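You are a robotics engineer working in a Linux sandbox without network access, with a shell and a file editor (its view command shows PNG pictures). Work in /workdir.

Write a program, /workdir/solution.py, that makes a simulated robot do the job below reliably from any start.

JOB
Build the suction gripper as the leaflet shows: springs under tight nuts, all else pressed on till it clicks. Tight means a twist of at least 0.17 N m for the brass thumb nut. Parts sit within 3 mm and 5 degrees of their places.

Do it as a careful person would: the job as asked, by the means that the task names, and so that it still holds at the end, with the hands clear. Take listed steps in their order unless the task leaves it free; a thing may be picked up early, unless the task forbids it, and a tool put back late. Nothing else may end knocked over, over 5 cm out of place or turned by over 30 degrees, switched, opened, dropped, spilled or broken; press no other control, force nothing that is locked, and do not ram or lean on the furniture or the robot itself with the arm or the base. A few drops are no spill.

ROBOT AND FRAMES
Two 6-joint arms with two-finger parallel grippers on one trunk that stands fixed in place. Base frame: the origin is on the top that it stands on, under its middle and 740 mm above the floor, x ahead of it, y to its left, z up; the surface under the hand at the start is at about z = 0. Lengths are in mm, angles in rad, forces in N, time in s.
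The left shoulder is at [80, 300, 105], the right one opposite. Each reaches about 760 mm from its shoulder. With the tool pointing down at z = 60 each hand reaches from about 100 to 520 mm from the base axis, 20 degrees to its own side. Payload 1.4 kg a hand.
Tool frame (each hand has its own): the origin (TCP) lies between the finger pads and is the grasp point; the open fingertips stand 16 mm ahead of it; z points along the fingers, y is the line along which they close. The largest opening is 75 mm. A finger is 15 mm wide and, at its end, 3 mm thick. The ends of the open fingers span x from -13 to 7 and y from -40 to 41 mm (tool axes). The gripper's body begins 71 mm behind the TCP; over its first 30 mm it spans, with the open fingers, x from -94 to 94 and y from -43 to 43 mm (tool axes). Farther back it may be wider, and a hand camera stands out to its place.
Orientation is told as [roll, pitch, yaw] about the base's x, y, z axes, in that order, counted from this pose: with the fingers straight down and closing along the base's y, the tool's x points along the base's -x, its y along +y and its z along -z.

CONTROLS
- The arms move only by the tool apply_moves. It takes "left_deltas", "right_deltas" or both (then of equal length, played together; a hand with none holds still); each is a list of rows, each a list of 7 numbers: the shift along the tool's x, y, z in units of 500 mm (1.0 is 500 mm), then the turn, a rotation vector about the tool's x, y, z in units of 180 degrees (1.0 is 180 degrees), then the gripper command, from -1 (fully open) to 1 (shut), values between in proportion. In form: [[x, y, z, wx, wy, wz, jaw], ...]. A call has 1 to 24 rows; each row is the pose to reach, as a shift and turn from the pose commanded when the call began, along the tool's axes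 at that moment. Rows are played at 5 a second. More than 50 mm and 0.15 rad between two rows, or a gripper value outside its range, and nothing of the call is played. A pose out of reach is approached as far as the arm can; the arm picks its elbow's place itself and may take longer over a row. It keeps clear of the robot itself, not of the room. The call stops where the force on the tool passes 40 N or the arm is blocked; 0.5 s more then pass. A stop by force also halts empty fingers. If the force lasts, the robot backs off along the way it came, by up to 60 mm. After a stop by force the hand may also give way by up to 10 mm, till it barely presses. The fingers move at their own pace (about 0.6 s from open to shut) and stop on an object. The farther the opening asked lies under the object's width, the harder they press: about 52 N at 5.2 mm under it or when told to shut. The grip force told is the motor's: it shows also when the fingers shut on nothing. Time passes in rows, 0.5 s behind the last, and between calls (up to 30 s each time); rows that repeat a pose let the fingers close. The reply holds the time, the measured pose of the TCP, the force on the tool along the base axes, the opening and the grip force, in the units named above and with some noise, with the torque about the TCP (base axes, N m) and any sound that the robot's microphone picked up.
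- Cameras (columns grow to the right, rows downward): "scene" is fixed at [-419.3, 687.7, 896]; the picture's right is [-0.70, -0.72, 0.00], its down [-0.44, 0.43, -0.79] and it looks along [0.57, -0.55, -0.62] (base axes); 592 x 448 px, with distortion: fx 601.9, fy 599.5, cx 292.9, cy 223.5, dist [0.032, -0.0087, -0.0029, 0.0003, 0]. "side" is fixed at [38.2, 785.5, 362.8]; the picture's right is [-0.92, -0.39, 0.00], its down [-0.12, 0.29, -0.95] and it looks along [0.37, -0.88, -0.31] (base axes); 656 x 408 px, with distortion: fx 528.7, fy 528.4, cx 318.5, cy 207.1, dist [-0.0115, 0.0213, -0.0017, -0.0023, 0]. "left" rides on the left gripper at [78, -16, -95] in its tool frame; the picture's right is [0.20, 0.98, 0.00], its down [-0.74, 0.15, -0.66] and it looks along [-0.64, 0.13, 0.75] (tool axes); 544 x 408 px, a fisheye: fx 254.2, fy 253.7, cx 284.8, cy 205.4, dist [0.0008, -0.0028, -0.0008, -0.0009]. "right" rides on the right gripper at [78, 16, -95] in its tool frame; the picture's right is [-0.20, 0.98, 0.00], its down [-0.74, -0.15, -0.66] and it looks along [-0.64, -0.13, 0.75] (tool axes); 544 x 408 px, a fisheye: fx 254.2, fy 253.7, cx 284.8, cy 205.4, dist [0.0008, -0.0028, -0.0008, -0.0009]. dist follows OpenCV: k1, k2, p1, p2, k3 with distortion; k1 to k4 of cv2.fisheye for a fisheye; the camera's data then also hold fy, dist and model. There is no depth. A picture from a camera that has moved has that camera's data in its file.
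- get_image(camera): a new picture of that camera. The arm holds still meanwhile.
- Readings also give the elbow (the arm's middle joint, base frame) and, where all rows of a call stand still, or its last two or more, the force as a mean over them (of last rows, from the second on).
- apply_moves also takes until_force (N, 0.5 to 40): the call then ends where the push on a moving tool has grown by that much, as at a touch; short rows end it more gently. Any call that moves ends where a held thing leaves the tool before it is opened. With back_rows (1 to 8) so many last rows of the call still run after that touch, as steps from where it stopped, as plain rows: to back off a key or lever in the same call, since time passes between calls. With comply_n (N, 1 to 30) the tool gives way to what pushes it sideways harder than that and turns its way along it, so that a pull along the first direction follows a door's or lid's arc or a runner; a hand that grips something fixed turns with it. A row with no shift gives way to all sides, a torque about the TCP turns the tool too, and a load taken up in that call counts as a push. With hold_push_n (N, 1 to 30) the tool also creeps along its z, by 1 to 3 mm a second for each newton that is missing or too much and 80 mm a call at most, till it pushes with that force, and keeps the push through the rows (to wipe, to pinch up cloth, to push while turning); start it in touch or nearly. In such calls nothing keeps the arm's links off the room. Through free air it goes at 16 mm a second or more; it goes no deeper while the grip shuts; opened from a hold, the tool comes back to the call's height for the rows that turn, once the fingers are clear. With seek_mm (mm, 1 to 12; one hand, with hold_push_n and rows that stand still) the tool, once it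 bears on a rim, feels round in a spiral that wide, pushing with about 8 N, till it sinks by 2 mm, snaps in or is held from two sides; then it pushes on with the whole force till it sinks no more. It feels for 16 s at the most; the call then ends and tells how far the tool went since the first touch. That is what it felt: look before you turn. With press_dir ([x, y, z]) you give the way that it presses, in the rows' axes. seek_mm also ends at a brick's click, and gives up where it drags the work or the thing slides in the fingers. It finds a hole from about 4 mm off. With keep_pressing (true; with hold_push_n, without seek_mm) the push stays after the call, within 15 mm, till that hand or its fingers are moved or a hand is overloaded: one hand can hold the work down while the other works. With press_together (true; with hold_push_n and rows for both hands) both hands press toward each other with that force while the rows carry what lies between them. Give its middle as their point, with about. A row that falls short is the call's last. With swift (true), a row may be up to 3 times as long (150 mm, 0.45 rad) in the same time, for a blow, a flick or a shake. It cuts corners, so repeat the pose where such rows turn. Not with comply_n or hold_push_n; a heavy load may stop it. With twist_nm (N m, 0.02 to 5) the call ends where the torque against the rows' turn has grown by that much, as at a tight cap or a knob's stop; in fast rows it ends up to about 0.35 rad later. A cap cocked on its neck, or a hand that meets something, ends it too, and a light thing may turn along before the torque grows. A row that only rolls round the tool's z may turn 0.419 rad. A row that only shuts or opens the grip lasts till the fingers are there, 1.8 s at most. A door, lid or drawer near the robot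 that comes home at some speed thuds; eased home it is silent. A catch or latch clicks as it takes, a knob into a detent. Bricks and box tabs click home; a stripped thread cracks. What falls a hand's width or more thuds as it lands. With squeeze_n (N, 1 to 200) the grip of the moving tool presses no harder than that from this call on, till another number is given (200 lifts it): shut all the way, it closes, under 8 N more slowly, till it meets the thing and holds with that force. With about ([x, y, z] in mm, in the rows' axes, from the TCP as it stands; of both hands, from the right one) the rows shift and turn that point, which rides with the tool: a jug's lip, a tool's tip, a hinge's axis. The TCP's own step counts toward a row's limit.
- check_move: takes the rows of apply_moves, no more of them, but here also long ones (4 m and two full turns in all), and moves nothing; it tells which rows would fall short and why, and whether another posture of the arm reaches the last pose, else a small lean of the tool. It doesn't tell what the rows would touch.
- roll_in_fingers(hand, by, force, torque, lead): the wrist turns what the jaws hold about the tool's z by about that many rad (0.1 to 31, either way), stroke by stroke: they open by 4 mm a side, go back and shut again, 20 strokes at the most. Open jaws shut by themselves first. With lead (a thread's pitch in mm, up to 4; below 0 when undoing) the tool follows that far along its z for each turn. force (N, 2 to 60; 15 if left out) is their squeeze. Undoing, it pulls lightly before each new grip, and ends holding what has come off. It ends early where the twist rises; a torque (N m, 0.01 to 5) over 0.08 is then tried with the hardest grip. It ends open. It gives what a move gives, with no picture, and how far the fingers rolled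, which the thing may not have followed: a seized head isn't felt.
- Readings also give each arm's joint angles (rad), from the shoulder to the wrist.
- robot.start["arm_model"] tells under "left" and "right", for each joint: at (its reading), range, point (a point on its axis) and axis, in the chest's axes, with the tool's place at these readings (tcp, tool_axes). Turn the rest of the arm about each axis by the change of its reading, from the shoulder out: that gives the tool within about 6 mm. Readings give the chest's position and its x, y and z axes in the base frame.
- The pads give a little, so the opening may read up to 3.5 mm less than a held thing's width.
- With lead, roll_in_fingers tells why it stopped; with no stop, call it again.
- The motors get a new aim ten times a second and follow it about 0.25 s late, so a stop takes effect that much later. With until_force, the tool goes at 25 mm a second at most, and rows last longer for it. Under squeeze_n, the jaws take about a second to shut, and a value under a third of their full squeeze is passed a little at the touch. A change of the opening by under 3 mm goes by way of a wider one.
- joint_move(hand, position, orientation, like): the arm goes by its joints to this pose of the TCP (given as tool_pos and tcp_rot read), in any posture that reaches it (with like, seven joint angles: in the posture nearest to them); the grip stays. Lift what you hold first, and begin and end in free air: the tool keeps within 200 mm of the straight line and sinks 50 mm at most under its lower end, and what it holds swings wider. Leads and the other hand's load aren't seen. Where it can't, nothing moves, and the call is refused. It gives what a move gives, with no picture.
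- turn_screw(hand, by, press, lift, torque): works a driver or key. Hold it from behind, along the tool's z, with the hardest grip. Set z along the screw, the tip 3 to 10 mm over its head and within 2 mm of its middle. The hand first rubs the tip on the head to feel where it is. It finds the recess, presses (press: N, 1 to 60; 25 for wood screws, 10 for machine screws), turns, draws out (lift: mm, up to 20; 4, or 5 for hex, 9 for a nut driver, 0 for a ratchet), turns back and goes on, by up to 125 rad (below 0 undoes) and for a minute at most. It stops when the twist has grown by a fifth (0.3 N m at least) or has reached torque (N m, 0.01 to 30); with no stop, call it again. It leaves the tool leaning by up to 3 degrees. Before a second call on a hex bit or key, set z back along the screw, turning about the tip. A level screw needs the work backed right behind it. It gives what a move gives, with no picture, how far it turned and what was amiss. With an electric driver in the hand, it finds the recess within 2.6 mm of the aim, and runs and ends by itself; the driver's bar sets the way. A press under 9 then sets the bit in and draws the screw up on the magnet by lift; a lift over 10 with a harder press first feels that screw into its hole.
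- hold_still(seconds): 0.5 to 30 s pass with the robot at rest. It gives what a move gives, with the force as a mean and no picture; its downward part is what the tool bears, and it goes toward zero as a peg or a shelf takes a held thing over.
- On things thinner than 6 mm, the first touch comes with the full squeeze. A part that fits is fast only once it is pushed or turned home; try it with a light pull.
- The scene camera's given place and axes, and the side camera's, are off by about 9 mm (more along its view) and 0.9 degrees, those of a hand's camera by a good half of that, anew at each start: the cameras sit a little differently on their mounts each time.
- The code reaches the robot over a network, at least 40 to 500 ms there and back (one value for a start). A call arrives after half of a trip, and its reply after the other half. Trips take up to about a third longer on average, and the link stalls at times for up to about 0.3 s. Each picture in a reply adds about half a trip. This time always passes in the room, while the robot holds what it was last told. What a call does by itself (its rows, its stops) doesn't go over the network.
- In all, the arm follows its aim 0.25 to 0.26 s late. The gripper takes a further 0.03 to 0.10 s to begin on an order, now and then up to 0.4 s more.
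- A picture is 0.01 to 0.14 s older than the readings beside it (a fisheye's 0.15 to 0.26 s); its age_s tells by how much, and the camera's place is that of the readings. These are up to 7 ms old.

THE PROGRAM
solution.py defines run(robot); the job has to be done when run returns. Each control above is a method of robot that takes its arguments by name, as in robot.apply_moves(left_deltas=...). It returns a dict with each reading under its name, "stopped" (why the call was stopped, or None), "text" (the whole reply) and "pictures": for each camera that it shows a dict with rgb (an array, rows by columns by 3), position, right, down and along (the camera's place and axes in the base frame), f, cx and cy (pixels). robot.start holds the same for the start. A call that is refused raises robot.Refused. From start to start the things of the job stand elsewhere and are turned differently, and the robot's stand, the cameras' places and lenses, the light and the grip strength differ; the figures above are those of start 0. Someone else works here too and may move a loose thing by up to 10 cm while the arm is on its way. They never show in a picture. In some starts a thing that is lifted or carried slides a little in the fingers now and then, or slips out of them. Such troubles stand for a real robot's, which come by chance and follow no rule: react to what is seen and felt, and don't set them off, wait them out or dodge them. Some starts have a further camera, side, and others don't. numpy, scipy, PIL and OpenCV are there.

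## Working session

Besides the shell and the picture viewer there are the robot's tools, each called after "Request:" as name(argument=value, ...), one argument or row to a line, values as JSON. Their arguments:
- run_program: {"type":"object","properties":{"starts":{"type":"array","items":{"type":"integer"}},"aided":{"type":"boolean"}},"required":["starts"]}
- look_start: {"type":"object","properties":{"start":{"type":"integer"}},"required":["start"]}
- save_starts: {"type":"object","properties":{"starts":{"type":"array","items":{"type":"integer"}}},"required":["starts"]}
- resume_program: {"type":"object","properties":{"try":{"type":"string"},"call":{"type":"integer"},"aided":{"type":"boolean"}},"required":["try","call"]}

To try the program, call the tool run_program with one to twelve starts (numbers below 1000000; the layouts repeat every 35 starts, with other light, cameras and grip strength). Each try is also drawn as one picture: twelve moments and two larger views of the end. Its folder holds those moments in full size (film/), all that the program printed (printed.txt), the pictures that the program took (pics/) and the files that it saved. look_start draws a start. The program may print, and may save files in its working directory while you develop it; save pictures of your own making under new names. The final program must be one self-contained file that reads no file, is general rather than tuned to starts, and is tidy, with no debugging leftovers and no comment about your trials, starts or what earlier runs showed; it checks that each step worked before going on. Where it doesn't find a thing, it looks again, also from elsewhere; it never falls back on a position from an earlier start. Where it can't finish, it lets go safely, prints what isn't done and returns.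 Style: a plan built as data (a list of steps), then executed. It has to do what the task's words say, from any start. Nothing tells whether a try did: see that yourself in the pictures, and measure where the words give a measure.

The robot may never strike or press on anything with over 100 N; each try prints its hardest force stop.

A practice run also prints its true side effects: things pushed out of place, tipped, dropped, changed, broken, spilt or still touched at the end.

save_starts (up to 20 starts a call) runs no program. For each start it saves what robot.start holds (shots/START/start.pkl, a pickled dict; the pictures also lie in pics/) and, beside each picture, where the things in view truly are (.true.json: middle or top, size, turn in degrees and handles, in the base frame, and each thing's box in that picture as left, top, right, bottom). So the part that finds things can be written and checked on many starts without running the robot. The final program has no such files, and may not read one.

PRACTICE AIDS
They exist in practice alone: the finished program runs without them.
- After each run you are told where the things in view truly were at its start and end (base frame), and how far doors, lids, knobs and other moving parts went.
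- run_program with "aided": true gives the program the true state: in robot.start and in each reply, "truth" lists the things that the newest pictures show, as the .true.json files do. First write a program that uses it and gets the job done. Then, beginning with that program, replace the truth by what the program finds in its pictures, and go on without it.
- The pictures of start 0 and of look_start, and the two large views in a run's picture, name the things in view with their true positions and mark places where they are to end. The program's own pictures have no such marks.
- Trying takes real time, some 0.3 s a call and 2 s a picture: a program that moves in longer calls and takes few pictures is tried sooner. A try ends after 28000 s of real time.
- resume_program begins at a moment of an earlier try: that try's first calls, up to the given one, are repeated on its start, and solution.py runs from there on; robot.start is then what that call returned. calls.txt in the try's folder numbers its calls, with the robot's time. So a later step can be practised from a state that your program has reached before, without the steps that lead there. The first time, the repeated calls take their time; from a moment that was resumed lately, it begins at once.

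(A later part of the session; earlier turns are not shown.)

Request:
run_program(
  starts=[22,30,31,32,33,34,36,38,41,44,47,50],
  aided=true,
)

```text
start 22: the program ran to its end; ended at 1365 s after 651 calls; force stops 0; side effects: none; picture: runs/030_start22/film.png
truly, at the start (base frame, mm): spring middle [289.0, -123.0, 13.0], turned -136.0 degrees; spring middle [387.0, -23.0, 13.0], turned 127.0 degrees; spring middle [535.0, 357.0, 13.0], turned 76.0 degrees; spring middle [255.0, 150.0, 13.0], turned -19.0 degrees; vacuum ejector middle [275.0, 336.0, 16.0], turned 174.0 degrees; silencer middle [497.0, -32.0, 13.0], turned -48.0 degrees; box probe middle [350.0, -181.0, 26.0], turned 48.0 degrees; blanking cap middle [320.0, -228.0, 9.0], turned 179.0 degrees; blanking cap middle [514.0, -395.0, 9.0], turned -15.0 degrees; brass thumb nut middle [350.0, 197.0, 8.0], turned 167.0 degrees; suction cup middle [416.0, -333.0, 19.0], turned 169.0 degrees; brass thumb nut middle [401.0, 230.0, 8.0], turned -61.0 degrees; suction cup middle [146.0, -421.0, 19.0], turned 47.0 degrees; brass thumb nut middle [316.0, 267.0, 8.0], turned 124.0 degrees; suction cup middle [463.0, -132.0, 19.0], turned 109.0 degrees; brass thumb nut middle [143.0, -32.0, 8.0], turned 70.0 degrees
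truly, at the end (base frame, mm): spring middle [335.0, 85.0, 63.0], turned 117.0 degrees; spring middle [245.0, -84.0, 63.0], turned -88.0 degrees; spring middle [245.0, 85.0, 63.0], turned -60.0 degrees; spring middle [334.0, -85.0, 63.0], turned -47.0 degrees; vacuum ejector middle [290.0, 24.0, 66.0], turned 90.0 degrees; silencer middle [290.0, 24.0, 87.0], turned -1.0 degrees; box probe middle [290.0, -38.0, 76.0], turned 75.0 degrees; blanking cap middle [240.0, 0.0, 59.0], turned -115.0 degrees; blanking cap middle [340.0, 0.0, 59.0], turned 44.0 degrees; brass thumb nut middle [245.0, -85.0, 84.0], turned 105.0 degrees; suction cup middle [245.0, 85.0, 113.0], turned -121.0 degrees; brass thumb nut middle [245.0, 85.0, 84.0], turned -118.0 degrees; suction cup middle [335.0, -85.0, 113.0], turned 175.0 degrees; brass thumb nut middle [335.0, 85.0, 84.0], turned 78.0 degrees; suction cup middle [335.0, 85.0, 113.0], turned 141.0 degrees; brass thumb nut middle [335.0, -85.0, 84.0], turned 20.0 degrees
Trying again, as the spring is no longer where it was.
The gripper is built.

start 30: the program ran to its end; ended at 1174 s after 580 calls; force stops 0; side effects: none; picture: runs/030_start30/film.png
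truly, at the start (base frame, mm): spring middle [454.0, 181.0, 13.0], turned 177.0 degrees; spring middle [464.0, -95.0, 13.0], turned -77.0 degrees; spring middle [374.0, 127.0, 13.0], turned 141.0 degrees; spring middle [274.0, 206.0, 13.0], turned -123.0 degrees; vacuum ejector middle [468.0, 234.0, 16.0], turned 105.0 degrees; silencer middle [458.0, 299.0, 13.0], turned 3.0 degrees; box probe middle [462.0, -199.0, 26.0], turned -133.0 degrees; blanking cap middle [330.0, -505.0, 9.0], turned -146.0 degrees; blanking cap middle [232.0, -506.0, 9.0], turned 13.0 degrees; brass thumb nut middle [390.0, -334.0, 8.0], turned 128.0 degrees; suction cup middle [501.0, -439.0, 19.0], turned -88.0 degrees; brass thumb nut middle [158.0, 84.0, 8.0], turned -163.0 degrees; suction cup middle [372.0, 57.0, 19.0], turned -33.0 degrees; brass thumb nut middle [226.0, -136.0, 8.0], turned -179.0 degrees; suction cup middle [418.0, -436.0, 19.0], turned 163.0 degrees; brass thumb nut middle [207.0, -89.0, 8.0], turned 149.0 degrees
truly, at the end (base frame, mm): spring middle [295.0, -14.0, 63.0], turned 127.0 degrees; spring middle [385.0, -184.0, 63.0], turned -86.0 degrees; spring middle [295.0, -185.0, 63.0], turned 113.0 degrees; spring middle [384.0, -15.0, 63.0], turned -145.0 degrees; vacuum ejector middle [340.0, -76.0, 66.0], turned 90.0 degrees; silencer middle [340.0, -76.0, 87.0], turned -50.0 degrees; box probe middle [340.0, -138.0, 76.0], turned -129.0 degrees; blanking cap middle [290.0, -100.0, 59.0], turned -67.0 degrees; blanking cap middle [390.0, -100.0, 59.0], turned 95.0 degrees; brass thumb nut middle [385.0, -15.0, 84.0], turned 157.0 degrees; suction cup middle [385.0, -15.0, 113.0], turned -29.0 degrees; brass thumb nut middle [385.0, -185.0, 84.0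], turned 124.0 degrees; suction cup middle [385.0, -185.0, 113.0], turned -97.0 degrees; brass thumb nut middle [295.0, -185.0, 84.0], turned 110.0 degrees; suction cup middle [295.0, -15.0, 113.0], turned -125.0 degrees; brass thumb nut middle [295.0, -15.0, 84.0], turned 129.0 degrees
Trying again, as the left arm was stopped: stopped in row 5 (left hand): the held thing left the tool; the commanded pose is now the measured one.
The gripper is built.

start 31: the program ran to its end; ended at 1291 s after 645 calls; force stops 0; side effects: none; picture: runs/030_start31/film.png
truly, at the start (base frame, mm): spring middle [419.0, 198.0, 13.0], turned -124.0 degrees; spring middle [273.0, 346.0, 13.0], turned 22.0 degrees; spring middle [417.0, 316.0, 13.0], turned 1.0 degrees; spring middle [386.0, 398.0, 13.0], turned 105.0 degrees; vacuum ejector middle [349.0, -29.0, 16.0], turned -152.0 degrees; silencer middle [200.0, 461.0, 13.0], turned -137.0 degrees; box probe middle [392.0, 67.0, 26.0], turned 124.0 degrees; blanking cap middle [403.0, 123.0, 9.0], turned 169.0 degrees; blanking cap middle [256.0, -272.0, 9.0], turned -54.0 degrees; brass thumb nut middle [457.0, 46.0, 8.0], turned 122.0 degrees; suction cup middle [187.0, -59.0, 19.0], turned -115.0 degrees; brass thumb nut middle [372.0, 344.0, 8.0], turned 82.0 degrees; suction cup middle [118.0, -206.0, 19.0], turned 79.0 degrees; brass thumb nut middle [328.0, 460.0, 8.0], turned 174.0 degrees; suction cup middle [442.0, -288.0, 19.0], turned -132.0 degrees; brass thumb nut middle [429.0, 268.0, 8.0], turned 171.0 degrees
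truly, at the end (base frame, mm): spring middle [245.0, 185.0, 63.0], turned -127.0 degrees; spring middle [335.0, 16.0, 63.0], turned -39.0 degrees; spring middle [335.0, 185.0, 63.0], turned -24.0 degrees; spring middle [245.0, 15.0, 63.0], turned 31.0 degrees; vacuum ejector middle [290.0, 124.0, 66.0], turned 90.0 degrees; silencer middle [290.0, 124.0, 87.0], turned 136.0 degrees; box probe middle [290.0, 62.0, 76.0], turned 90.0 degrees; blanking cap middle [340.0, 100.0, 59.0], turned 160.0 degrees; blanking cap middle [240.0, 100.0, 59.0], turned 27.0 degrees; brass thumb nut middle [245.0, 185.0, 84.0], turned 141.0 degrees; suction cup middle [245.0, 185.0, 113.0], turned -76.0 degrees; brass thumb nut middle [245.0, 15.0, 84.0], turned 5.0 degrees; suction cup middle [335.0, 15.0, 113.0], turned 116.0 degrees; brass thumb nut middle [335.0, 185.0, 84.0], turned 103.0 degrees; suction cup middle [245.0, 15.0, 113.0], turned -74.0 degrees; brass thumb nut middle [335.0, 15.0, 84.0], turned 112.0 degrees
Trying again, as the left arm was stopped: a pose was out of reach.
Trying again, as the left arm was stopped: a pose was out of reach.
Trying again, as the left arm was stopped: a pose was out of reach.
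Trying again, as a move of the right arm was refused: row 15 steps farther than a row can; nothing moved.
Trying again, as the left arm was stopped: a pose was out of reach.
The gripper is built.

start 32: the program ran to its end; ended at 1302 s after 596 calls; force stops 0; side effects: none; picture: runs/030_start32/film.png
truly, at the start (base frame, mm): spring middle [255.0, -229.0, 13.0], turned 140.0 degrees; spring middle [464.0, 68.0, 13.0], turned -6.0 degrees; spring middle [496.0, 202.0, 13.0], turned -138.0 degrees; spring middle [383.0, 80.0, 13.0], turned -115.0 degrees; vacuum ejector middle [508.0, 32.0, 16.0], turned -1.0 degrees; silencer middle [424.0, 142.0, 13.0], turned -176.0 degrees; box probe middle [308.0, -219.0, 26.0], turned -40.0 degrees; blanking cap middle [190.0, -445.0, 9.0], turned -96.0 degrees; blanking cap middle [541.0, -261.0, 9.0], turned 24.0 degrees; brass thumb nut middle [526.0, -166.0, 8.0], turned -64.0 degrees; suction cup middle [461.0, -106.0, 19.0], turned 158.0 degrees; brass thumb nut middle [246.0, 280.0, 8.0], turned 18.0 degrees; suction cup middle [212.0, 8.0, 19.0], turned 78.0 degrees; brass thumb nut middle [402.0, 272.0, 8.0], turned -74.0 degrees; suction cup middle [559.0, -363.0, 19.0], turned -74.0 degrees; brass thumb nut middle [174.0, 207.0, 8.0], turned -32.0 degrees
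truly, at the end (base frame, mm): spring middle [384.0, -135.0, 63.0], turned 145.0 degrees; spring middle [385.0, 35.0, 63.0], turned -18.0 degrees; spring middle [295.0, -135.0, 63.0], turned 172.0 degrees; spring middle [295.0, 36.0, 63.0], turned 174.0 degrees; vacuum ejector middle [340.0, -26.0, 66.0], turned 90.0 degrees; silencer middle [340.0, -26.0, 87.0], turned 158.0 degrees; box probe middle [340.0, -88.0, 76.0], turned -21.0 degrees; blanking cap middle [290.0, -50.0, 59.0], turned 0.0 degrees; blanking cap middle [390.0, -50.0, 59.0], turned 57.0 degrees; brass thumb nut middle [385.0, -135.0, 84.0], turned -71.0 degrees; suction cup middle [385.0, -135.0, 113.0], turned 125.0 degrees; brass thumb nut middle [295.0, 35.0, 84.0], turned -67.0 degrees; suction cup middle [295.0, 35.0, 113.0], turned 91.0 degrees; brass thumb nut middle [385.0, 35.0, 84.0], turned -128.0 degrees; suction cup middle [295.0, -135.0, 113.0], turned -32.0 degrees; brass thumb nut middle [295.0, -135.0, 84.0], turned -92.0 degrees
The gripper is built.

start 33: the program ran to its end; ended at 1373 s after 626 calls; force stops 0; side effects: none; picture: runs/030_start33/film.png
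truly, at the start (base frame, mm): spring middle [354.0, 186.0, 13.0], turned 23.0 degrees; spring middle [324.0, 123.0, 13.0], turned 107.0 degrees; spring middle [524.0, 45.0, 13.0], turned 59.0 degrees; spring middle [193.0, 33.0, 13.0], turned -73.0 degrees; vacuum ejector middle [503.0, -188.0, 16.0], turned -9.0 degrees; silencer middle [264.0, 289.0, 13.0], turned -118.0 degrees; box probe middle [217.0, -122.0, 26.0], turned 17.0 degrees; blanking cap middle [371.0, -175.0, 9.0], turned -109.0 degrees; blanking cap middle [265.0, -245.0, 9.0], turned -7.0 degrees; brass thumb nut middle [427.0, 224.0, 8.0], turned -169.0 degrees; suction cup middle [291.0, -323.0, 19.0], turned 162.0 degrees; brass thumb nut middle [225.0, 106.0, 8.0], turned -164.0 degrees; suction cup middle [496.0, -80.0, 19.0], turned -67.0 degrees; brass thumb nut middle [390.0, 129.0, 8.0], turned -18.0 degrees; suction cup middle [376.0, -548.0, 19.0], turned -50.0 degrees; brass thumb nut middle [449.0, 155.0, 8.0], turned -23.0 degrees
truly, at the end (base frame, mm): spring middle [384.0, 35.0, 63.0], turned 3.0 degrees; spring middle [295.0, -135.0, 63.0], turned 82.0 degrees; spring middle [295.0, 35.0, 63.0], turned 16.0 degrees; spring middle [384.0, -135.0, 63.0], turned -116.0 degrees; vacuum ejector middle [340.0, -26.0, 66.0], turned 90.0 degrees; silencer middle [340.0, -26.0, 87.0], turned -176.0 degrees; box probe middle [340.0, -88.0, 76.0], turned 5.0 degrees; blanking cap middle [390.0, -50.0, 59.0], turned 112.0 degrees; blanking cap middle [290.0, -50.0, 59.0], turned 23.0 degrees; brass thumb nut middle [385.0, 35.0, 84.0], turned 150.0 degrees; suction cup middle [295.0, 35.0, 113.0], turned -137.0 degrees; brass thumb nut middle [385.0, -135.0, 84.0], turned 137.0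 degrees; suction cup middle [385.0, -135.0, 113.0], turned -55.0 degrees; brass thumb nut middle [295.0, -135.0, 84.0], turned -72.0 degrees; suction cup middle [385.0, 35.0, 113.0], turned 35.0 degrees; brass thumb nut middle [295.0, 35.0, 84.0], turned -70.0 degrees
Trying again, as the spring is no longer where it was.
The gripper is built.

start 34: the program ran to its end; ended at 1365 s after 614 calls; force stops 0; side effects: none; picture: runs/030_start34/film.png
truly, at the start (base frame, mm): spring middle [460.0, -97.0, 13.0], turned 144.0 degrees; spring middle [560.0, 80.0, 13.0], turned 178.0 degrees; spring middle [303.0, 30.0, 13.0], turned -169.0 degrees; spring middle [522.0, 128.0, 13.0], turned -106.0 degrees; vacuum ejector middle [467.0, -12.0, 16.0], turned 36.0 degrees; silencer middle [357.0, 30.0, 13.0], turned -73.0 degrees; box probe middle [239.0, -229.0, 26.0], turned 149.0 degrees; blanking cap middle [342.0, -341.0, 9.0], turned 116.0 degrees; blanking cap middle [244.0, -463.0, 9.0], turned 54.0 degrees; brass thumb nut middle [367.0, 125.0, 8.0], turned 52.0 degrees; suction cup middle [392.0, -488.0, 19.0], turned 4.0 degrees; brass thumb nut middle [291.0, 131.0, 8.0], turned 145.0 degrees; suction cup middle [482.0, -214.0, 19.0], turned -153.0 degrees; brass thumb nut middle [186.0, -74.0, 8.0], turned 88.0 degrees; suction cup middle [425.0, -416.0, 19.0], turned 90.0 degrees; brass thumb nut middle [317.0, 204.0, 8.0], turned 91.0 degrees
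truly, at the end (base frame, mm): spring middle [295.0, -235.0, 63.0], turned 132.0 degrees; spring middle [295.0, -64.0, 63.0], turned 128.0 degrees; spring middle [385.0, -235.0, 63.0], turned 149.0 degrees; spring middle [385.0, -65.0, 63.0], turned -135.0 degrees; vacuum ejector middle [340.0, -126.0, 66.0], turned 90.0 degrees; silencer middle [340.0, -126.0, 87.0], turned -89.0 degrees; box probe middle [340.0, -188.0, 77.0], turned 172.0 degrees; blanking cap middle [290.0, -150.0, 59.0], turned 157.0 degrees; blanking cap middle [390.0, -150.0, 59.0], turned 121.0 degrees; brass thumb nut middle [385.0, -65.0, 84.0], turned 12.0 degrees; suction cup middle [295.0, -65.0, 113.0], turned 78.0 degrees; brass thumb nut middle [295.0, -235.0, 84.0], turned 80.0 degrees; suction cup middle [385.0, -235.0, 113.0], turned -129.0 degrees; brass thumb nut middle [385.0, -235.0, 84.0], turned 18.0 degrees; suction cup middle [385.0, -65.0, 113.0], turned 143.0 degrees; brass thumb nut middle [295.0, -65.0, 84.0], turned 34.0 degrees
The gripper is built.

start 36: the program ran to its end; ended at 3020 s after 1180 calls; force stops 0; side effects: none; picture: runs/030_start36/film.png
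truly, at the start (base frame, mm): spring middle [466.0, 208.0, 13.0], turned 15.0 degrees; spring middle [436.0, -118.0, 13.0], turned 51.0 degrees; spring middle [280.0, 68.0, 13.0], turned 86.0 degrees; spring middle [584.0, 118.0, 13.0], turned 143.0 degrees; vacuum ejector middle [320.0, 276.0, 16.0], turned 107.0 degrees; silencer middle [191.0, 99.0, 13.0], turned -55.0 degrees; box probe middle [459.0, 52.0, 26.0], turned -119.0 degrees; blanking cap middle [200.0, -225.0, 9.0], turned -160.0 degrees; blanking cap middle [601.0, -368.0, 9.0], turned -21.0 degrees; brass thumb nut middle [374.0, -213.0, 8.0], turned 110.0 degrees; suction cup middle [335.0, -380.0, 19.0], turned -152.0 degrees; brass thumb nut middle [537.0, 348.0, 8.0], turned 20.0 degrees; suction cup middle [432.0, -240.0, 19.0], turned 87.0 degrees; brass thumb nut middle [479.0, -110.0, 8.0], turned 159.0 degrees; suction cup middle [544.0, -117.0, 19.0], turned 74.0 degrees; brass thumb nut middle [388.0, 235.0, 8.0], turned 148.0 degrees
truly, at the end (base frame, mm): spring middle [466.0, 208.0, 13.0], turned 15.0 degrees; spring middle [436.0, -118.0, 13.0], turned 51.0 degrees; spring middle [280.0, 68.0, 13.0], turned 86.0 degrees; spring middle [584.0, 118.0, 13.0], turned 143.0 degrees; vacuum ejector middle [302.0, 209.0, 16.0], turned -68.0 degrees; silencer middle [191.0, 99.0, 13.0], turned -55.0 degrees; box probe middle [459.0, 52.0, 26.0], turned -119.0 degrees; blanking cap middle [290.0, -50.0, 59.0], turned -106.0 degrees; blanking cap middle [390.0, -50.0, 59.0], turned -1.0 degrees; brass thumb nut middle [374.0, -213.0, 8.0], turned 110.0 degrees; suction cup middle [335.0, -380.0, 19.0], turned -152.0 degrees; brass thumb nut middle [537.0, 348.0, 8.0], turned 20.0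 degrees; suction cup middle [432.0, -240.0, 19.0], turned 87.0 degrees; brass thumb nut middle [479.0, -110.0, 8.0], turned 159.0 degrees; suction cup middle [544.0, -117.0, 19.0], turned 74.0 degrees; brass thumb nut middle [388.0, 235.0, 8.0], turned 148.0 degrees
Trying again, as the vacuum ejector did not go over its pin.
Trying again, as the vacuum ejector did not go over its pin.
Trying again, as the vacuum ejector did not go over its pin.
Trying again, as the left arm was stopped: stopped in row 15 (left hand): the held thing left the tool; the commanded pose is now the measured one.
Trying again, as the vacuum ejector does not show between the fingers.
Trying again, as the vacuum ejector did not go over its pin.
Trying again, as the vacuum ejector did not go over its pin.
Trying again, as the vacuum ejector did not go over its pin.
Trying again, as the vacuum ejector did not go over its pin.
Trying again, as the vacuum ejector did not go over its pin.
Trying again, as the vacuum ejector did not go over its pin.
Trying again, as the vacuum ejector did not go over its pin.
Trying again, as the vacuum ejector did not go over its pin.
Trying again, as the vacuum ejector did not go over its pin.
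Giving up, as the vacuum ejector at (0, 24) on the plate would not go on.
Not done: the vacuum ejector at (0, 24) on the plate.
Not done: the silencer at (0, 24) on the plate.
Not done: the box probe at (0, -38) on the plate.
Not done: the spring at (45, -85) on the plate.
Not done: the spring at (-45, -85) on the plate.
Not done: the spring at (45, 85) on the plate.
Not done: the spring at (-45, 85) on the plate.
Not done: the brass thumb nut at (45, -85) on the plate.
Not done: the brass thumb nut at (-45, -85) on the plate.
Not done: the brass thumb nut at (45, 85) on the plate.
Not done: the brass thumb nut at (-45, 85) on the plate.
Not done: the suction cup at (-45, 85) on the plate.
Not done: the suction cup at (45, 85) on the plate.
Not done: the suction cup at (-45, -85) on the plate.
Not done: the suction cup at (45, -85) on the plate.

start 38: the program ran to its end; ended at 1475 s after 632 calls; force stops 0; side effects: none; picture: runs/030_start38/film.png
truly, at the start (base frame, mm): spring middle [513.0, 178.0, 13.0], turned 89.0 degrees; spring middle [452.0, -50.0, 13.0], turned 41.0 degrees; spring middle [183.0, 350.0, 13.0], turned -113.0 degrees; spring middle [464.0, 331.0, 13.0], turned -118.0 degrees; vacuum ejector middle [439.0, 155.0, 16.0], turned 52.0 degrees; silencer middle [535.0, 348.0, 13.0], turned -150.0 degrees; box probe middle [264.0, 175.0, 26.0], turned -69.0 degrees; blanking cap middle [239.0, -281.0, 9.0], turned -50.0 degrees; blanking cap middle [417.0, -255.0, 9.0], turned 139.0 degrees; brass thumb nut middle [352.0, 242.0, 8.0], turned 78.0 degrees; suction cup middle [212.0, -207.0, 19.0], turned -10.0 degrees; brass thumb nut middle [356.0, 440.0, 8.0], turned 75.0 degrees; suction cup middle [202.0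, -85.0, 19.0], turned -78.0 degrees; brass thumb nut middle [315.0, 304.0, 8.0], turned 23.0 degrees; suction cup middle [395.0, -155.0, 19.0], turned -42.0 degrees; brass thumb nut middle [453.0, 54.0, 8.0], turned 98.0 degrees
truly, at the end (base frame, mm): spring middle [384.0, 135.0, 63.0], turned 82.0 degrees; spring middle [385.0, -35.0, 63.0], turned 39.0 degrees; spring middle [294.0, 135.0, 63.0], turned 150.0 degrees; spring middle [295.0, -35.0, 63.0], turned -177.0 degrees; vacuum ejector middle [340.0, 74.0, 66.0], turned -90.0 degrees; silencer middle [340.0, 74.0, 87.0], turned 166.0 degrees; box probe middle [340.0, 12.0, 76.0], turned -60.0 degrees; blanking cap middle [290.0, 50.0, 59.0], turned 24.0 degrees; blanking cap middle [390.0, 50.0, 59.0], turned 179.0 degrees; brass thumb nut middle [295.0, -35.0, 84.0], turned 17.0 degrees; suction cup middle [295.0, -35.0, 113.0], turned 31.0 degrees; brass thumb nut middle [385.0, -35.0, 84.0], turned -13.0 degrees; suction cup middle [385.0, 135.0, 113.0], turned -35.0 degrees; brass thumb nut middle [295.0, 135.0, 84.0], turned -32.0 degrees; suction cup middle [295.0, 135.0, 113.0], turned -3.0 degrees; brass thumb nut middle [385.0, 135.0, 84.0], turned 142.0 degrees
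The gripper is built.

start 41: the program ran to its end; ended at 1305 s after 586 calls; force stops 0; side effects: none; picture: runs/030_start41/film.png
truly, at the start (base frame, mm): spring middle [468.0, 354.0, 13.0], turned 82.0 degrees; spring middle [269.0, 276.0, 13.0], turned -120.0 degrees; spring middle [428.0, 330.0, 13.0], turned 83.0 degrees; spring middle [169.0, 114.0, 13.0], turned -167.0 degrees; vacuum ejector middle [300.0, 405.0, 16.0], turned -117.0 degrees; silencer middle [470.0, 269.0, 13.0], turned -87.0 degrees; box probe middle [454.0, 91.0, 26.0], turned -80.0 degrees; blanking cap middle [385.0, -375.0, 9.0], turned 179.0 degrees; blanking cap middle [350.0, -169.0, 9.0], turned -163.0 degrees; brass thumb nut middle [195.0, 430.0, 8.0], turned -121.0 degrees; suction cup middle [424.0, 199.0, 19.0], turned -155.0 degrees; brass thumb nut middle [483.0, 183.0, 8.0], turned -76.0 degrees; suction cup middle [165.0, -114.0, 19.0], turned -19.0 degrees; brass thumb nut middle [533.0, 230.0, 8.0], turned 153.0 degrees; suction cup middle [458.0, -253.0, 19.0], turned -168.0 degrees; brass thumb nut middle [348.0, 179.0, 8.0], turned 155.0 degrees
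truly, at the end (base frame, mm): spring middle [384.0, 135.0, 63.0], turned 46.0 degrees; spring middle [295.0, 135.0, 63.0], turned -136.0 degrees; spring middle [385.0, -35.0, 63.0], turned 29.0 degrees; spring middle [295.0, -35.0, 63.0], turned 164.0 degrees; vacuum ejector middle [340.0, 74.0, 66.0], turned 90.0 degrees; silencer middle [340.0, 74.0, 87.0], turned -121.0 degrees; box probe middle [340.0, 12.0, 76.0], turned -109.0 degrees; blanking cap middle [290.0, 50.0, 59.0], turned -112.0 degrees; blanking cap middle [390.0, 50.0, 59.0], turned -141.0 degrees; brass thumb nut middle [295.0, -35.0, 84.0], turned 99.0 degrees; suction cup middle [295.0, 135.0, 113.0], turned 161.0 degrees; brass thumb nut middle [385.0, -35.0, 84.0], turned -120.0 degrees; suction cup middle [386.0, 135.0, 113.0], turned 30.0 degrees; brass thumb nut middle [295.0, 135.0, 84.0], turned 107.0 degrees; suction cup middle [295.0, -35.0, 113.0], turned -115.0 degrees; brass thumb nut middle [385.0, 135.0, 84.0], turned -58.0 degrees
The gripper is built.

start 44: the program ran to its end; ended at 1777 s after 872 calls; force stops 0; side effects: none; picture: runs/030_start44/film.png
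truly, at the start (base frame, mm): spring middle [436.0, 309.0, 13.0], turned -169.0 degrees; spring middle [528.0, 340.0, 13.0], turned 18.0 degrees; spring middle [207.0, 20.0, 13.0], turned -145.0 degrees; spring middle [481.0, 355.0, 13.0], turned 18.0 degrees; vacuum ejector middle [185.0, 418.0, 16.0], turned -123.0 degrees; silencer middle [182.0, 225.0, 13.0], turned -138.0 degrees; box probe middle [292.0, -276.0, 26.0], turned -78.0 degrees; blanking cap middle [426.0, -113.0, 9.0], turned 162.0 degrees; blanking cap middle [467.0, -179.0, 9.0], turned 11.0 degrees; brass thumb nut middle [413.0, 198.0, 8.0], turned -27.0 degrees; suction cup middle [355.0, -96.0, 19.0], turned 164.0 degrees; brass thumb nut middle [474.0, 85.0, 8.0], turned -18.0 degrees; suction cup middle [445.0, -53.0, 19.0], turned -137.0 degrees; brass thumb nut middle [361.0, 385.0, 8.0], turned -179.0 degrees; suction cup middle [531.0, -37.0, 19.0], turned 157.0 degrees; brass thumb nut middle [249.0, 235.0, 8.0], turned -19.0 degrees
truly, at the end (base frame, mm): spring middle [295.0, -35.0, 63.0], turned 134.0 degrees; spring middle [296.0, 135.0, 63.0], turned -25.0 degrees; spring middle [385.0, -36.0, 63.0], turned -172.0 degrees; spring middle [384.0, 135.0, 63.0], turned -15.0 degrees; vacuum ejector middle [340.0, 74.0, 66.0], turned -90.0 degrees; silencer middle [340.0, 74.0, 87.0], turned 179.0 degrees; box probe middle [340.0, 12.0, 76.0], turned 39.0 degrees; blanking cap middle [390.0, 50.0, 59.0], turned -177.0 degrees; blanking cap middle [290.0, 50.0, 59.0], turned 51.0 degrees; brass thumb nut middle [385.0, 135.0, 84.0], turned -100.0 degrees; suction cup middle [295.0, -35.0, 113.0], turned 133.0 degrees; brass thumb nut middle [295.0, 135.0, 84.0], turned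 -54.0 degrees; suction cup middle [295.0, 135.0, 113.0], turned -151.0 degrees; brass thumb nut middle [385.0, -35.0, 84.0], turned 99.0 degrees; suction cup middle [385.0, -35.0, 113.0], turned 145.0 degrees; brass thumb nut middle [295.0, -35.0, 84.0], turned -87.0 degrees
Trying again, as the left arm was stopped: stopped in row 5 (left hand): the held thing left the tool; the commanded pose is now the measured one.
Trying again, as the vacuum ejector has come off.
Trying again, as the box probe has shifted in the fingers.
Trying again, as the right arm was stopped: stopped in row 14 (right hand): the held thing left the tool; the commanded pose is now the measured one.
Trying again, as the right arm was stopped: stopped in row 9 (right hand): the held thing left the tool; the commanded pose is now the measured one.
Trying again, as the box probe has shifted in the fingers.
Trying again, as the suction cup is no longer where it was.
The gripper is built.

start 47: the program ran to its end; ended at 1363 s after 663 calls; force stops 0; side effects: none; picture: runs/030_start47/film.png
truly, at the start (base frame, mm): spring middle [176.0, 87.0, 13.0], turned -80.0 degrees; spring middle [340.0, 360.0, 13.0], turned -115.0 degrees; spring middle [430.0, 266.0, 13.0], turned -70.0 degrees; spring middle [282.0, 82.0, 13.0], turned 96.0 degrees; vacuum ejector middle [462.0, 134.0, 16.0], turned -169.0 degrees; silencer middle [366.0, 232.0, 13.0], turned 130.0 degrees; box probe middle [446.0, -2.0, 26.0], turned 1.0 degrees; blanking cap middle [451.0, -117.0, 9.0], turned 172.0 degrees; blanking cap middle [205.0, -386.0, 9.0], turned -36.0 degrees; brass thumb nut middle [191.0, -124.0, 8.0], turned -171.0 degrees; suction cup middle [565.0, -347.0, 19.0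], turned -8.0 degrees; brass thumb nut middle [506.0, -95.0, 8.0], turned -80.0 degrees; suction cup middle [364.0, -256.0, 19.0], turned 74.0 degrees; brass thumb nut middle [142.0, 129.0, 8.0], turned -53.0 degrees; suction cup middle [483.0, -165.0, 19.0], turned -82.0 degrees; brass thumb nut middle [512.0, 207.0, 8.0], turned 92.0 degrees
truly, at the end (base frame, mm): spring middle [295.0, -135.0, 63.0], turned -107.0 degrees; spring middle [385.0, 36.0, 63.0], turned -167.0 degrees; spring middle [295.0, 36.0, 63.0], turned -115.0 degrees; spring middle [385.0, -135.0, 63.0], turned 28.0 degrees; vacuum ejector middle [340.0, -26.0, 66.0], turned 90.0 degrees; silencer middle [340.0, -26.0, 87.0], turned 92.0 degrees; box probe middle [340.0, -88.0, 76.0], turned 35.0 degrees; blanking cap middle [290.0, -50.0, 59.0], turned -165.0 degrees; blanking cap middle [390.0, -50.0, 59.0], turned 57.0 degrees; brass thumb nut middle [295.0, -135.0, 84.0], turned 154.0 degrees; suction cup middle [295.0, -135.0, 113.0], turned 32.0 degrees; brass thumb nut middle [295.0, 35.0, 84.0], turned -92.0 degrees; suction cup middle [385.0, 35.0, 113.0], turned 113.0 degrees; brass thumb nut middle [385.0, -135.0, 84.0], turned -127.0 degrees; suction cup middle [385.0, -135.0, 113.0], turned -73.0 degrees; brass thumb nut middle [385.0, 35.0, 84.0], turned 3.0 degrees
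Trying again, as the left arm was stopped: stopped in row 5 (left hand): the held thing left the tool; the commanded pose is now the measured one.
Trying again, as the left arm was stopped: stopped in row 9 (left hand): the held thing left the tool; the commanded pose is now the measured one.
The gripper is built.

start 50: the program ran to its end; ended at 1306 s after 593 calls; force stops 0; side effects: none; picture: runs/030_start50/film.png
truly, at the start (base frame, mm): spring middle [458.0, -263.0, 13.0], turned 77.0 degrees; spring middle [375.0, 40.0, 13.0], turned -104.0 degrees; spring middle [228.0, 25.0, 13.0], turned 42.0 degrees; spring middle [212.0, 179.0, 13.0], turned 33.0 degrees; vacuum ejector middle [270.0, 161.0, 16.0], turned -32.0 degrees; silencer middle [86.0, 109.0, 13.0], turned 23.0 degrees; box probe middle [394.0, -201.0, 26.0], turned -47.0 degrees; blanking cap middle [289.0, -580.0, 9.0], turned -144.0 degrees; blanking cap middle [439.0, -186.0, 9.0], turned 167.0 degrees; brass thumb nut middle [354.0, 206.0, 8.0], turned -62.0 degrees; suction cup middle [431.0, -30.0, 19.0], turned -65.0 degrees; brass thumb nut middle [423.0, 140.0, 8.0], turned 56.0 degrees; suction cup middle [359.0, -308.0, 19.0], turned 114.0 degrees; brass thumb nut middle [275.0, 302.0, 8.0], turned -61.0 degrees; suction cup middle [492.0, -127.0, 19.0], turned 43.0 degrees; brass thumb nut middle [343.0, 118.0, 8.0], turned -167.0 degrees
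truly, at the end (base frame, mm): spring middle [335.0, -186.0, 63.0], turned 111.0 degrees; spring middle [245.0, -15.0, 63.0], turned 179.0 degrees; spring middle [245.0, -185.0, 63.0], turned -32.0 degrees; spring middle [334.0, -14.0, 63.0], turned -2.0 degrees; vacuum ejector middle [290.0, -76.0, 66.0], turned -90.0 degrees; silencer middle [290.0, -76.0, 87.0], turned -42.0 degrees; box probe middle [290.0, -138.0, 76.0], turned -28.0 degrees; blanking cap middle [240.0, -100.0, 59.0], turned -44.0 degrees; blanking cap middle [340.0, -100.0, 59.0], turned 173.0 degrees; brass thumb nut middle [245.0, -15.0, 84.0], turned -122.0 degrees; suction cup middle [245.0, -185.0, 113.0], turned -69.0 degrees; brass thumb nut middle [245.0, -185.0, 84.0], turned -8.0 degrees; suction cup middle [245.0, -15.0, 113.0], turned 172.0 degrees; brass thumb nut middle [335.0, -15.0, 84.0], turned -133.0 degrees; suction cup middle [335.0, -185.0, 113.0], turned 67.0 degrees; brass thumb nut middle [335.0, -185.0, 84.0], turned 141.0 degrees
The gripper is built.
```

```bash
cd /workdir && cat sh1.sh && sh sh1.sh runs/030_start36/out.txt "did not go over" 1 0 | cut -c1-230 | head -90
```

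```text
f=$1; n=$(grep -n "$2" $f | sed -n ${3:-1}p | cut -d: -f1); a=$(head -$n $f | grep -n ">> fetch" | tail -1 | cut -d: -f1); sed -n "${a},$((n+${4:-0}))p" $f | grep -v "SETTLE" | sed 's/lag \[[^]]*\] //; s/ M \[[^]]*\]//' | cut -c1-140
>> fetch vacuum ejector at (0, 24) on the plate 186s cpu 15
carry left vacuum ejector [317.67 281.15  -0.  ] cost 0.3 lean 0.10 44 [339.56 -26.15  50.  ] True
>> pick 186s cpu 15
   follow14 r 200.3 p [ 250.1 -462.6  174.6] F [-1.2  1.3 -2.5] gap 32.1 0.1  
   before regain l 114.6 p [251.7 461.6 175.1] F [-2.7 -1.  -1.3] gap 74.8 0.0  
   regain l 201.3 p [254.  464.3 176.8] F [0.1 1.2 0.4] gap 74.8 0.3  
   follow23 l 207.1 p [314.7 284.7  79.8] F [0.  0.1 0.2] gap 44.1 0.1  
look 32 approach 0 [0. 0. 0.]
   follow3 l 209.2 p [309.3 281.2  49.1] F [0.7 0.3 0.9] gap 44.1 0.0  
look 33 approach 0 [0. 0. 0.]
   follow6 l 211.8 p [309.  281.1  21.6] F [-0.1  0.5  0.7] gap 44.1 0.1  
   set_op5 l 214.5 p [309.5 281.2  20.5] F [-1.   0.2  4.4] gap 23.3 36.8  
look 34 pick 0 [0. 0. 0.]
   follow5 l 216.9 p [309.6 281.1  49.5] F [ 0.1  0.3 -2.5] gap 23.3 36.4  
>> put_on vacuum ejector at (0, 24) on the plate 202s cpu 15
   follow21 l 222.3 p [337.2 -20.7  93.1] F [ 1.9 -2.4 -0.7] gap 23.3 36.4  
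look 35 check_grip 0 [0. 0. 0.]
grip vacuum ejector [-2.54  0.07 22.02] tilt 0.7 true-est [ 7.37 -2.78 -0.43] tilt 1 yaw 82.0
   follow6 l 225.1 p [337.8 -20.8  80.9] F [ 1.6 -2.6  2.4] gap 23.3 36.3  
   push15 l 229.0 p [337.6 -20.6  79.8] F [-0.6 -0.3  7.3] gap 23.3 36.5  
push (3, 9, 2.2) from [-1.71  0.68  9.24] off [-1.93  0.89  8.15]
   follow6 l 231.0 p [339.5 -20.4  81.1] F [ 1.6 -3.   2.2] gap 23.3 36.7  
   push15 l 234.9 p [339.4 -20.1  79.7] F [-0.7 -0.3  7.9] gap 23.3 36.2  
push (3, 9, 2.2) from [-0.03  1.13  9.4 ] off [-0.14  1.4   8.06]
   follow6 l 237.0 p [339.7 -22.3  81. ] F [ 2.7 -2.4  3.1] gap 23.3 36.3  
   push15 l 240.9 p [339.4 -22.3  80. ] F [ 1.2 -0.6  9.2] gap 23.3 36.3  
push (3, 9, 2.2) from [ 0.12 -0.79  9.28] off [-0.2  -0.83  8.33]
   follow6 l 242.9 p [340.2 -21.7  80.8] F [ 2.2 -2.3  3. ] gap 23.3 36.3  
   push15 l 246.8 p [340.  -21.8  79.7] F [-0.4 -0.4  8.6] gap 23.3 35.9  
push (3, 9, 2.2) from [ 0.74 -0.21  9.19] off [ 0.45 -0.31  8.04]
   follow6 l 248.9 p [339.8 -22.9  81. ] F [ 2.4 -2.5  2.7] gap 23.3 36.2  
   push15 l 252.8 p [339.6 -22.6  79.9] F [-1.3  1.1  7.1] gap 23.3 36.1  
push (3, 9, 2.2) from [ 0.39 -1.53  9.32] off [ 0.12 -1.17  8.23]
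   follow6 l 254.9 p [337.7 -20.3  81. ] F [ 2.1 -1.3  2.7] gap 23.3 36.1  
   push15 l 258.8 p [337.8 -20.2  80.1] F [ 0.3 -1.2  8.8] gap 23.3 36.2  
push (3, 9, 2.2) from [-1.9   1.33  9.27] off [-1.72  1.39  8.44]
   follow3 l 260.3 p [337.  -19.6  93.9] F [-1.1  1.5 -2. ] gap 23.3 36.0  
look 36 check_grip 0 [0. 0. 0.]
grip vacuum ejector [-2.61  0.06 22.14] tilt 0.0 true-est [ 7.51 -2.85 -0.14] tilt 0 yaw 82.0
   follow6 l 263.0 p [339.6 -21.1  80.8] F [ 2.2 -2.3  2.8] gap 23.3 36.3  
   push15 l 266.9 p [339.2 -20.9  79.7] F [ 1.5 -0.8  8.1] gap 23.3 36.1  
push (3, 9, 2.2) from [0.04 0.28 8.98] off [-0.36  0.57  7.93]
   follow6 l 268.9 p [340.4 -20.1  81.1] F [ 2.  -2.7  2.1] gap 23.3 35.9  
   push15 l 272.8 p [340.5 -20.   79.8] F [ 0.9 -2.5 10.8] gap 23.3 36.2  
push (3, 9, 2.2) from [0.77 1.37 9.27] off [0.9  1.52 8.04]
   follow6 l 274.9 p [339.8 -22.6  81. ] F [ 3.3 -1.5  3.4] gap 23.3 36.1  
   push15 l 278.8 p [339.5 -22.2  79.8] F [0.9 0.2 8.9] gap 23.3 36.1  
push (3, 9, 2.2) from [ 0.34 -1.22  9.26] off [ 0.01 -0.81  8.02]
   follow6 l 280.9 p [338.9 -22.   80.8] F [ 2.5 -2.6  2.4] gap 23.3 36.6  
   push15 l 284.8 p [338.5 -22.1  79.7] F [-1.1  0.6  8.1] gap 23.3 36.7  
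push (3, 9, 2.2) from [-0.59 -0.65  9.06] off [-1.01 -0.74  7.92]
   follow6 l 286.9 p [342.1 -21.4  80.9] F [ 2.6 -2.8  2.3] gap 23.3 35.7  
   push15 l 290.7 p [342.  -20.7  79.9] F [ 0.2 -0.1  7.9] gap 23.3 35.8  
push (3, 9, 2.2) from [2.56 0.09 9.15] off [2.39 0.82 8.14]
   follow6 l 293.0 p [338.1 -22.8  80.8] F [ 2.6 -1.1  1.9] gap 23.3 35.9  
   push15 l 296.9 p [337.6 -22.7  79.8] F [-0.3  0.3  8.9] gap 23.3 36.0  
push (3, 9, 2.2) from [-1.47 -1.39  9.06] off [-2.02 -1.28  8.  ]
   follow3 l 298.4 p [337.3 -22.7  95.5] F [-1.8  2.9 -0.8] gap 23.3 35.8  
look 37 check_grip 0 [0. 0. 0.]
grip vacuum ejector [-2.52  0.03 22.05] tilt 0.3 true-est [ 7.21 -2.77 -0.77] tilt 0 yaw 82.0
   follow6 l 301.0 p [342.2 -23.3  80.9] F [ 2.  -2.7  1.8] gap 23.3 36.1  
   push15 l 304.9 p [342.3 -22.9  79.7] F [-0.1  0.2  8.5] gap 23.3 36.5  
push (3, 9, 2.2) from [ 2.72 -1.86  9.23] off [ 2.73 -1.38  8.  ]
   follow6 l 307.2 p [337.7 -17.3  80.9] F [ 1.8 -2.1  2.1] gap 23.3 35.7  
   push15 l 311.1 p [337.4 -17.3  80. ] F [ 2.4 -1.4 11.9] gap 23.3 36.1  
push (3, 9, 2.2) from [-1.91  4.32  9.18] off [-2.27  4.27  8.24]
   follow6 l 313.2 p [340.8 -20.8  81.1] F [ 1.3 -1.7  1.2] gap 23.3 36.1  
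   push15 l 317.1 p [340.4 -20.4  79.5] F [-1.1  1.1  6.5] gap 23.3 36.3  
push (3, 9, 2.2) from [1.25 0.73 9.35] off [0.87 1.13 7.82]
   follow6 l 319.1 p [339.  -18.6  80.9] F [ 1.4 -2.2  2.2] gap 23.3 35.9  
   push15 l 323.0 p [339.  -18.4  79.7] F [-1.   0.8  8.9] gap 23.3 36.3  
push (3, 9, 2.2) from [-0.57  2.89  9.19] off [-0.64  3.14  7.94]
   follow6 l 325.1 p [342.  -25.3  81.2] F [ 2.7 -3.1  2.5] gap 23.3 36.3  
   push15 l 329.0 p [341.5 -24.7  79.6] F [-1.6  1.4  5.4] gap 23.3 36.2  
push (3, 9, 2.2) from [ 2.54 -4.    9.53] off [ 1.95 -3.26  7.94]
   follow6 l 331.3 p [335.6 -20.7  81. ] F [ 2.2 -1.5  2.7] gap 23.3 35.9  
   push15 l 335.1 p [335.4 -20.6  80. ] F [ 2.1 -2.6 12.8] gap 23.3 36.3  
push (3, 9, 2.2) from [-4.1   0.93  9.24] off [-4.25  0.94  8.3 ]
   follow3 l 336.7 p [335.4 -20.9  96. ] F [-1.4  1.1 -1.4] gap 23.3 36.9  
look 38 check_grip 0 [0. 0. 0.]
grip vacuum ejector [-2.53  0.06 22.01] tilt 0.3 true-est [ 7.12 -2.55  0.61] tilt 1 yaw 82.0
   follow6 l 339.3 p [340.  -26.4  81. ] F [ 2.3 -2.9  1.3] gap 23.3 35.9  
   push15 l 343.2 p [340.1 -26.1  79.8] F [-0.3 -0.2  9.3] gap 23.3 35.8  
push (3, 9, 2.2) from [ 0.43 -4.91  9.32] off [ 0.57 -4.59  8.09]
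   follow6 l 345.4 p [336.6 -21.7  81. ] F [ 2.3 -2.6  2.2] gap 23.3 35.8  
   push15 l 349.4 p [336.4 -21.6  79.9] F [ 0.5 -0.8  8.9] gap 23.3 36.5  
push (3, 9, 2.2) from [-3.03 -0.09  9.27] off [-3.24 -0.01  8.23]
   follow6 l 351.5 p [338.5 -24.2  81. ] F [ 2.5 -1.8  1.4] gap 23.3 36.7  
   push15 l 355.4 p [338.3 -24.   79.8] F [ 0.  -0.6  9.3] gap 23.3 36.4  
push (3, 9, 2.2) from [-1.   -2.83  9.35] off [-1.19 -2.48  8.12]
```

```bash
cd /workdir && cat dev.py | head -150
```

```text
VIEWS=[]; TRUTH=[None]; T0=time.time()
def _look(s):
    r=s.robot.get_image(camera=s.name); s.listen(r); v=View(r['pictures'][s.name],s.side,s.q,s.slack,s.gap); v.truth=TRUTH[0]=r.get('truth'); v.n=len(VIEWS)
    if 'heard' in r['text']: say('   IMG',r['text'][-60:])
    f=sys._getframe(1); tag=[]
    for _ in range(4):
        tag.append('%s'%f.f_code.co_name); f=f.f_back
    tag=[t for t in tag if t not in('look','w','<listcomp>')][0]; b=B[0]
    pic=dict(r['pictures'][s.name]); pic['rgb']=cv2.imencode('.png',pic['rgb'])[1]
    VIEWS.append(dict(pic=pic,side=s.side,q=s.q,slack=s.slack,gap=s.gap,truth=v.truth,tag=tag,move=len(MOVES),held=b.held and b.held.kind.name,grip=b.grip,parts=[(p.kind.name,p.pose,p.seat) for p in b.bench.parts]))
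    return v
Arm.look=_look
_obs=Calibration.observe
def _o(s,v,f):
    b=s.tool(v.side,v.q,v.slack)[0]; r=_obs(s,v,f)
    if s is B[0].calibration:
        say('look',v.n,VIEWS[v.n]['tag'],len(r),s.tool(v.side,v.q,v.slack)[0]-b); VIEWS[v.n].update(camera=v.camera,mount=s.mount(v.side),plate=s.x[:3].copy())
    return r
Calibration.observe=_o
def true_of(p):
    """estimated world point -> true frame, by way of the plate"""
    return B[0].bench.from_plate(p)+np.r_[PL[0],0] if PL[0] is not None else p
def nearest(kind,p):
    c=[t for t in TRUTH[0] or [] if t['name']==kind.name]
    if c:
        t=min(c,key=lambda t:norm(np.array(t['centre'])-true_of(p))); return 'true-est',np.array(t['centre'])-true_of(p),'tilt',t['tilt'],'yaw',t['yaw']
    return ()
def trace(cls,name,after=None,quiet=False):
    f=getattr(cls,name)
    def w(s,*a,**k):
        if not quiet: say('>>',name,*[x for x in a if isinstance(x,(Step,int,float,str,Trouble))],'%.0fs cpu %.0f'%(time.time()-T0,time.process_time()))
        r=f(s,*a,**k)
        if after: after(s,r,*a)
        return r
    setattr(cls,name,w)
def _map(s,r,*a):
    say('plate',s.calibration.x[:3],PL[0])
    for sg in(1,-1): o=s.calibration.own(sg); say(sg,o[:6]*57.3,o[6:9],o[20:23])
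    TRUTH[0]=ROBOT[0].start.get('truth')
    for p in s.bench.parts: say('  map',p.kind.name,p.pose[0].round(),*nearest(p.kind,p.middle))
    say('COUNT',[len(s.bench.loose(k)) for k in KIT])
def _grip(s,r,*a):
    if s.held:
        p,R=chain(s.arm.pose,s.grip); say('grip',s.held.kind.name,s.grip[0],'tilt %.1f'%np.degrees(np.arccos(min(1,R[2,2]))),*nearest(s.held.kind,p+R[:,2]*s.held.kind.height/2))
def _found(s,r,k,*a):
    for p in s.bench.loose(k):
        if k in s.bench.upset and (not a or norm((p.middle-a[0])[:2])<60): say('found',k.name,p.middle.round(),'axis',p.pose[1][:,2],p.sure,*nearest(k,p.middle))
def _carry(s,c,*a):
    if c: say('carry',c.arm.name,c.part.kind.name,c.part.pose[0],'cost %.1f lean %.2f'%(c.cost,np.arcsin(-c.grasp[1][2,0])),c.opening,c.goal[0],c.final)
B=[None]; PL=[None]; ROBOT=[None]
trace(Builder,'survey',_map); trace(Builder,'check_grip',_grip,True); trace(Planner,'choose',_carry,True)
trace(Builder,'push',lambda s,r,*a:say('push',a,'from',FROM[0],'off',s.off()),True)
trace(Builder,'is_seen',lambda s,r,p,*a:say('seen',p.kind.name,r,*nearest(p.kind,p.middle)),True)
trace(Builder,'make_fast',lambda s,r,st,p:say('DONE',st,dict(s.sounds)),True)
trace(Builder,'bears_twist',lambda s,r,*a:say('bears',r),True); trace(Builder,'search',_found,True); trace(Builder,'look_from')
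for n in('fetch','pick','set_down','put_on','screw','press_home','recover'): trace(Builder,n)
FROM=[None]; _push=Builder.push
def _pu(s,*a):
    FROM[0]=s.off(); return _push(s,*a)
Builder.push=_pu
import builtins
def print(*a,**k):
    if not k: say('>> report',*a)
    builtins.print(*a,**k)
job=run
_init=Builder.__init__
def _i(s,robot):
    B[0]=s; ROBOT[0]=robot; _init(s,robot)
    if robot.start.get('truth'): PL[0]=np.array(devplate(robot.start['truth']))
Builder.__init__=_i
def run(robot):
    watchdog(WATCH)
    try: main(robot)
    except BaseException: say(traceback.format_exc())
    finally: pickle.dump(VIEWS,open('views.pkl','wb')); pickle.dump(MOVES,open('moves.pkl','wb')); say('END %.0fs cpu %.0f'%(time.time()-T0,time.process_time()))
_glide=Arm.glide
def _gl(s,pose,*a):
    _glide(s,pose,*a)
    if sys._getframe(1).f_code.co_name=='settle': say('SETTLE %.1f'%norm(s.pose[0]-pose[0]),sys._getframe(2).f_code.co_name)
Arm.glide=_gl
```

```bash
cd /workdir && grep -v "^   " runs/030_start36/out.txt | head -64 | cut -c1-200; grep -c "^look" runs/030_start36/out.txt; grep "^look" runs/030_start36/out.txt | awk '{print $3,$4}' | sort | uniq -c
```

```text
>> survey 0s cpu 0
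look 0 pictures 0 [0. 0. 0.]
look 1 pictures 0 [0. 0. 0.]
look 2 pictures 0 [0. 0. 0.]
look 3 pictures 0 [0. 0. 0.]
look 4 pictures 0 [0. 0. 0.]
look 5 pictures 0 [0. 0. 0.]
look 6 pictures 0 [0. 0. 0.]
look 7 pictures 0 [0. 0. 0.]
look 8 pictures 6 [ 2.16 -5.61  0.19]
look 9 pictures 7 [ 1.25 -3.07  0.29]
look 10 pictures 2 [0.45 1.2  1.73]
look 11 pictures 3 [-0.15 -0.14 -0.06]
look 12 pictures 0 [-0.  0.  0.]
look 13 pictures 0 [-0.  0.  0.]
>> look_from 55s cpu 3
look 14 pictures 6 [ 0.96 -0.34 -0.27]
look 15 pictures 7 [-0.29  0.21 -0.48]
look 16 pictures 7 [ 0.76 -0.17 -0.58]
look 17 pictures 7 [0.13 0.15 0.22]
look 18 pictures 8 [-0.39 -0.1  -0.71]
>> look_from 77s cpu 3
look 19 pictures 0 [0. 0. 0.]
look 20 pictures 0 [0. 0. 0.]
look 21 pictures 0 [0. 0. 0.]
look 22 pictures 0 [0. 0. 0.]
look 23 pictures 0 [0. 0. 0.]
plate [340.14 -50.27  -0.  ] [340 -50]
1 [0. 0. 0. 0. 0. 0.] [0. 0. 0.] [2.17 2.05 0.69]
-1 [-0.   -0.07 -0.75  4.64  0.39 -0.98] [-0.14 -0.02  1.94] [-3.54 -2.2  -5.68]
  map brass thumb nut [ 374. -214.   -0.] true-est [-1.01  0.78  0.  ] tilt 0 yaw 110.0
  map brass thumb nut [467. -95.  -0.] true-est [ 11.97 -16.27   0.  ] tilt 0 yaw 159.0
  map brass thumb nut [371. 226.  -0.] true-est [18.31  8.8   0.  ] tilt 0 yaw 148.0
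  map brass thumb nut [392. 250.   0.] true-est [ -2.48 -15.15  -0.  ] tilt 0 yaw 148.0
  map blanking cap [ 603. -369.   -0.] true-est [-3.29 -0.6   0.  ] tilt 0 yaw -21.0
  map suction cup [ 299. -450.    0.] true-est [34.47 69.78 -0.  ] tilt 0 yaw -152.0
  map suction cup [ 432. -241.    0.] true-est [-0.4   0.06 -0.  ] tilt 0 yaw 87.0
  map suction cup [529. -92.  -0.] true-est [ 15.39 -26.04   0.  ] tilt 0 yaw 74.0
  map silencer [183. 104.  -0.] true-est [ 8.91 -4.86  0.  ] tilt 0 yaw -55.0
  map box probe [467.  52.   0.] true-est [-6.95 -1.17 -0.  ] tilt 0 yaw -119.0
  map spring [ 435. -118.    0.] true-est [ 0.8  -0.53 -0.  ] tilt 0 yaw 51.0
  map blanking cap [ 200. -225.   -0.] true-est [-0.29  0.82  0.  ] tilt 0 yaw -160.0
  map spring [267.  57.   0.] true-est [13.85 11.52 -0.  ] tilt 0 yaw 86.0
  map suction cup [ 336. -380.    0.] true-est [-2.08  0.12 -0.  ] tilt 0 yaw -152.0
  map spring [450. 208.   0.] true-est [17.39 -0.88 -0.  ] tilt 0 yaw 15.0
  map vacuum ejector [318. 281.  -0.] true-est [ 3.94 -5.32  0.  ] tilt 0 yaw 107.0
  map spring [579. 136.   0.] true-est [  5.83 -19.06  -0.  ] tilt 0 yaw 143.0
COUNT [2, 1, 1, 1, 4, 4, 4]
>> fetch blanking cap at (-50, 0) on the plate 111s cpu 10
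carry right blanking cap [ 199.65 -225.47   -0.  ] cost 0.2 lean 0.10 38 [290.14 -50.05  50.  ] True
>> pick 112s cpu 11
look 24 approach 3 [-0.5  -0.06  0.22]
SETTLE 2.4 approach
look 25 approach 3 [-0.07 -0.23 -0.17]
SETTLE 2.0 approach
SETTLE 2.1 approach
SETTLE 0.4 approach
look 26 pick 2 [-0.11 -0.25 -0.19]
>> put_on blanking cap at (-50, 0) on the plate 134s cpu 11
look 27 check_grip 3 [ 0.16 -0.21 -0.52]
grip blanking cap [-2.5  -0.02 21.42] tilt 0.6 true-est [-0.38  0.37 -0.16] tilt 1 yaw -106.0
push (3, 9, 2.2) from [-0.34 -0.9   4.32] off [-0.67 -0.23  0.31]
push (9, 15) from [-0.67 -0.23  0.31] off [-1.   -0.75 -1.64]
DONE blanking cap at (-50, 0) on the plate {'snap': 1}
210
     30 approach 0
      2 approach 3
     72 check_grip 0
      1 check_grip 3
      1 check_grip 4
     14 pick 0
      1 pick 2
     80 pictures 0
      1 pictures 2
      1 pictures 3
      2 pictures 6
      4 pictures 7
      1 pictures 8
```

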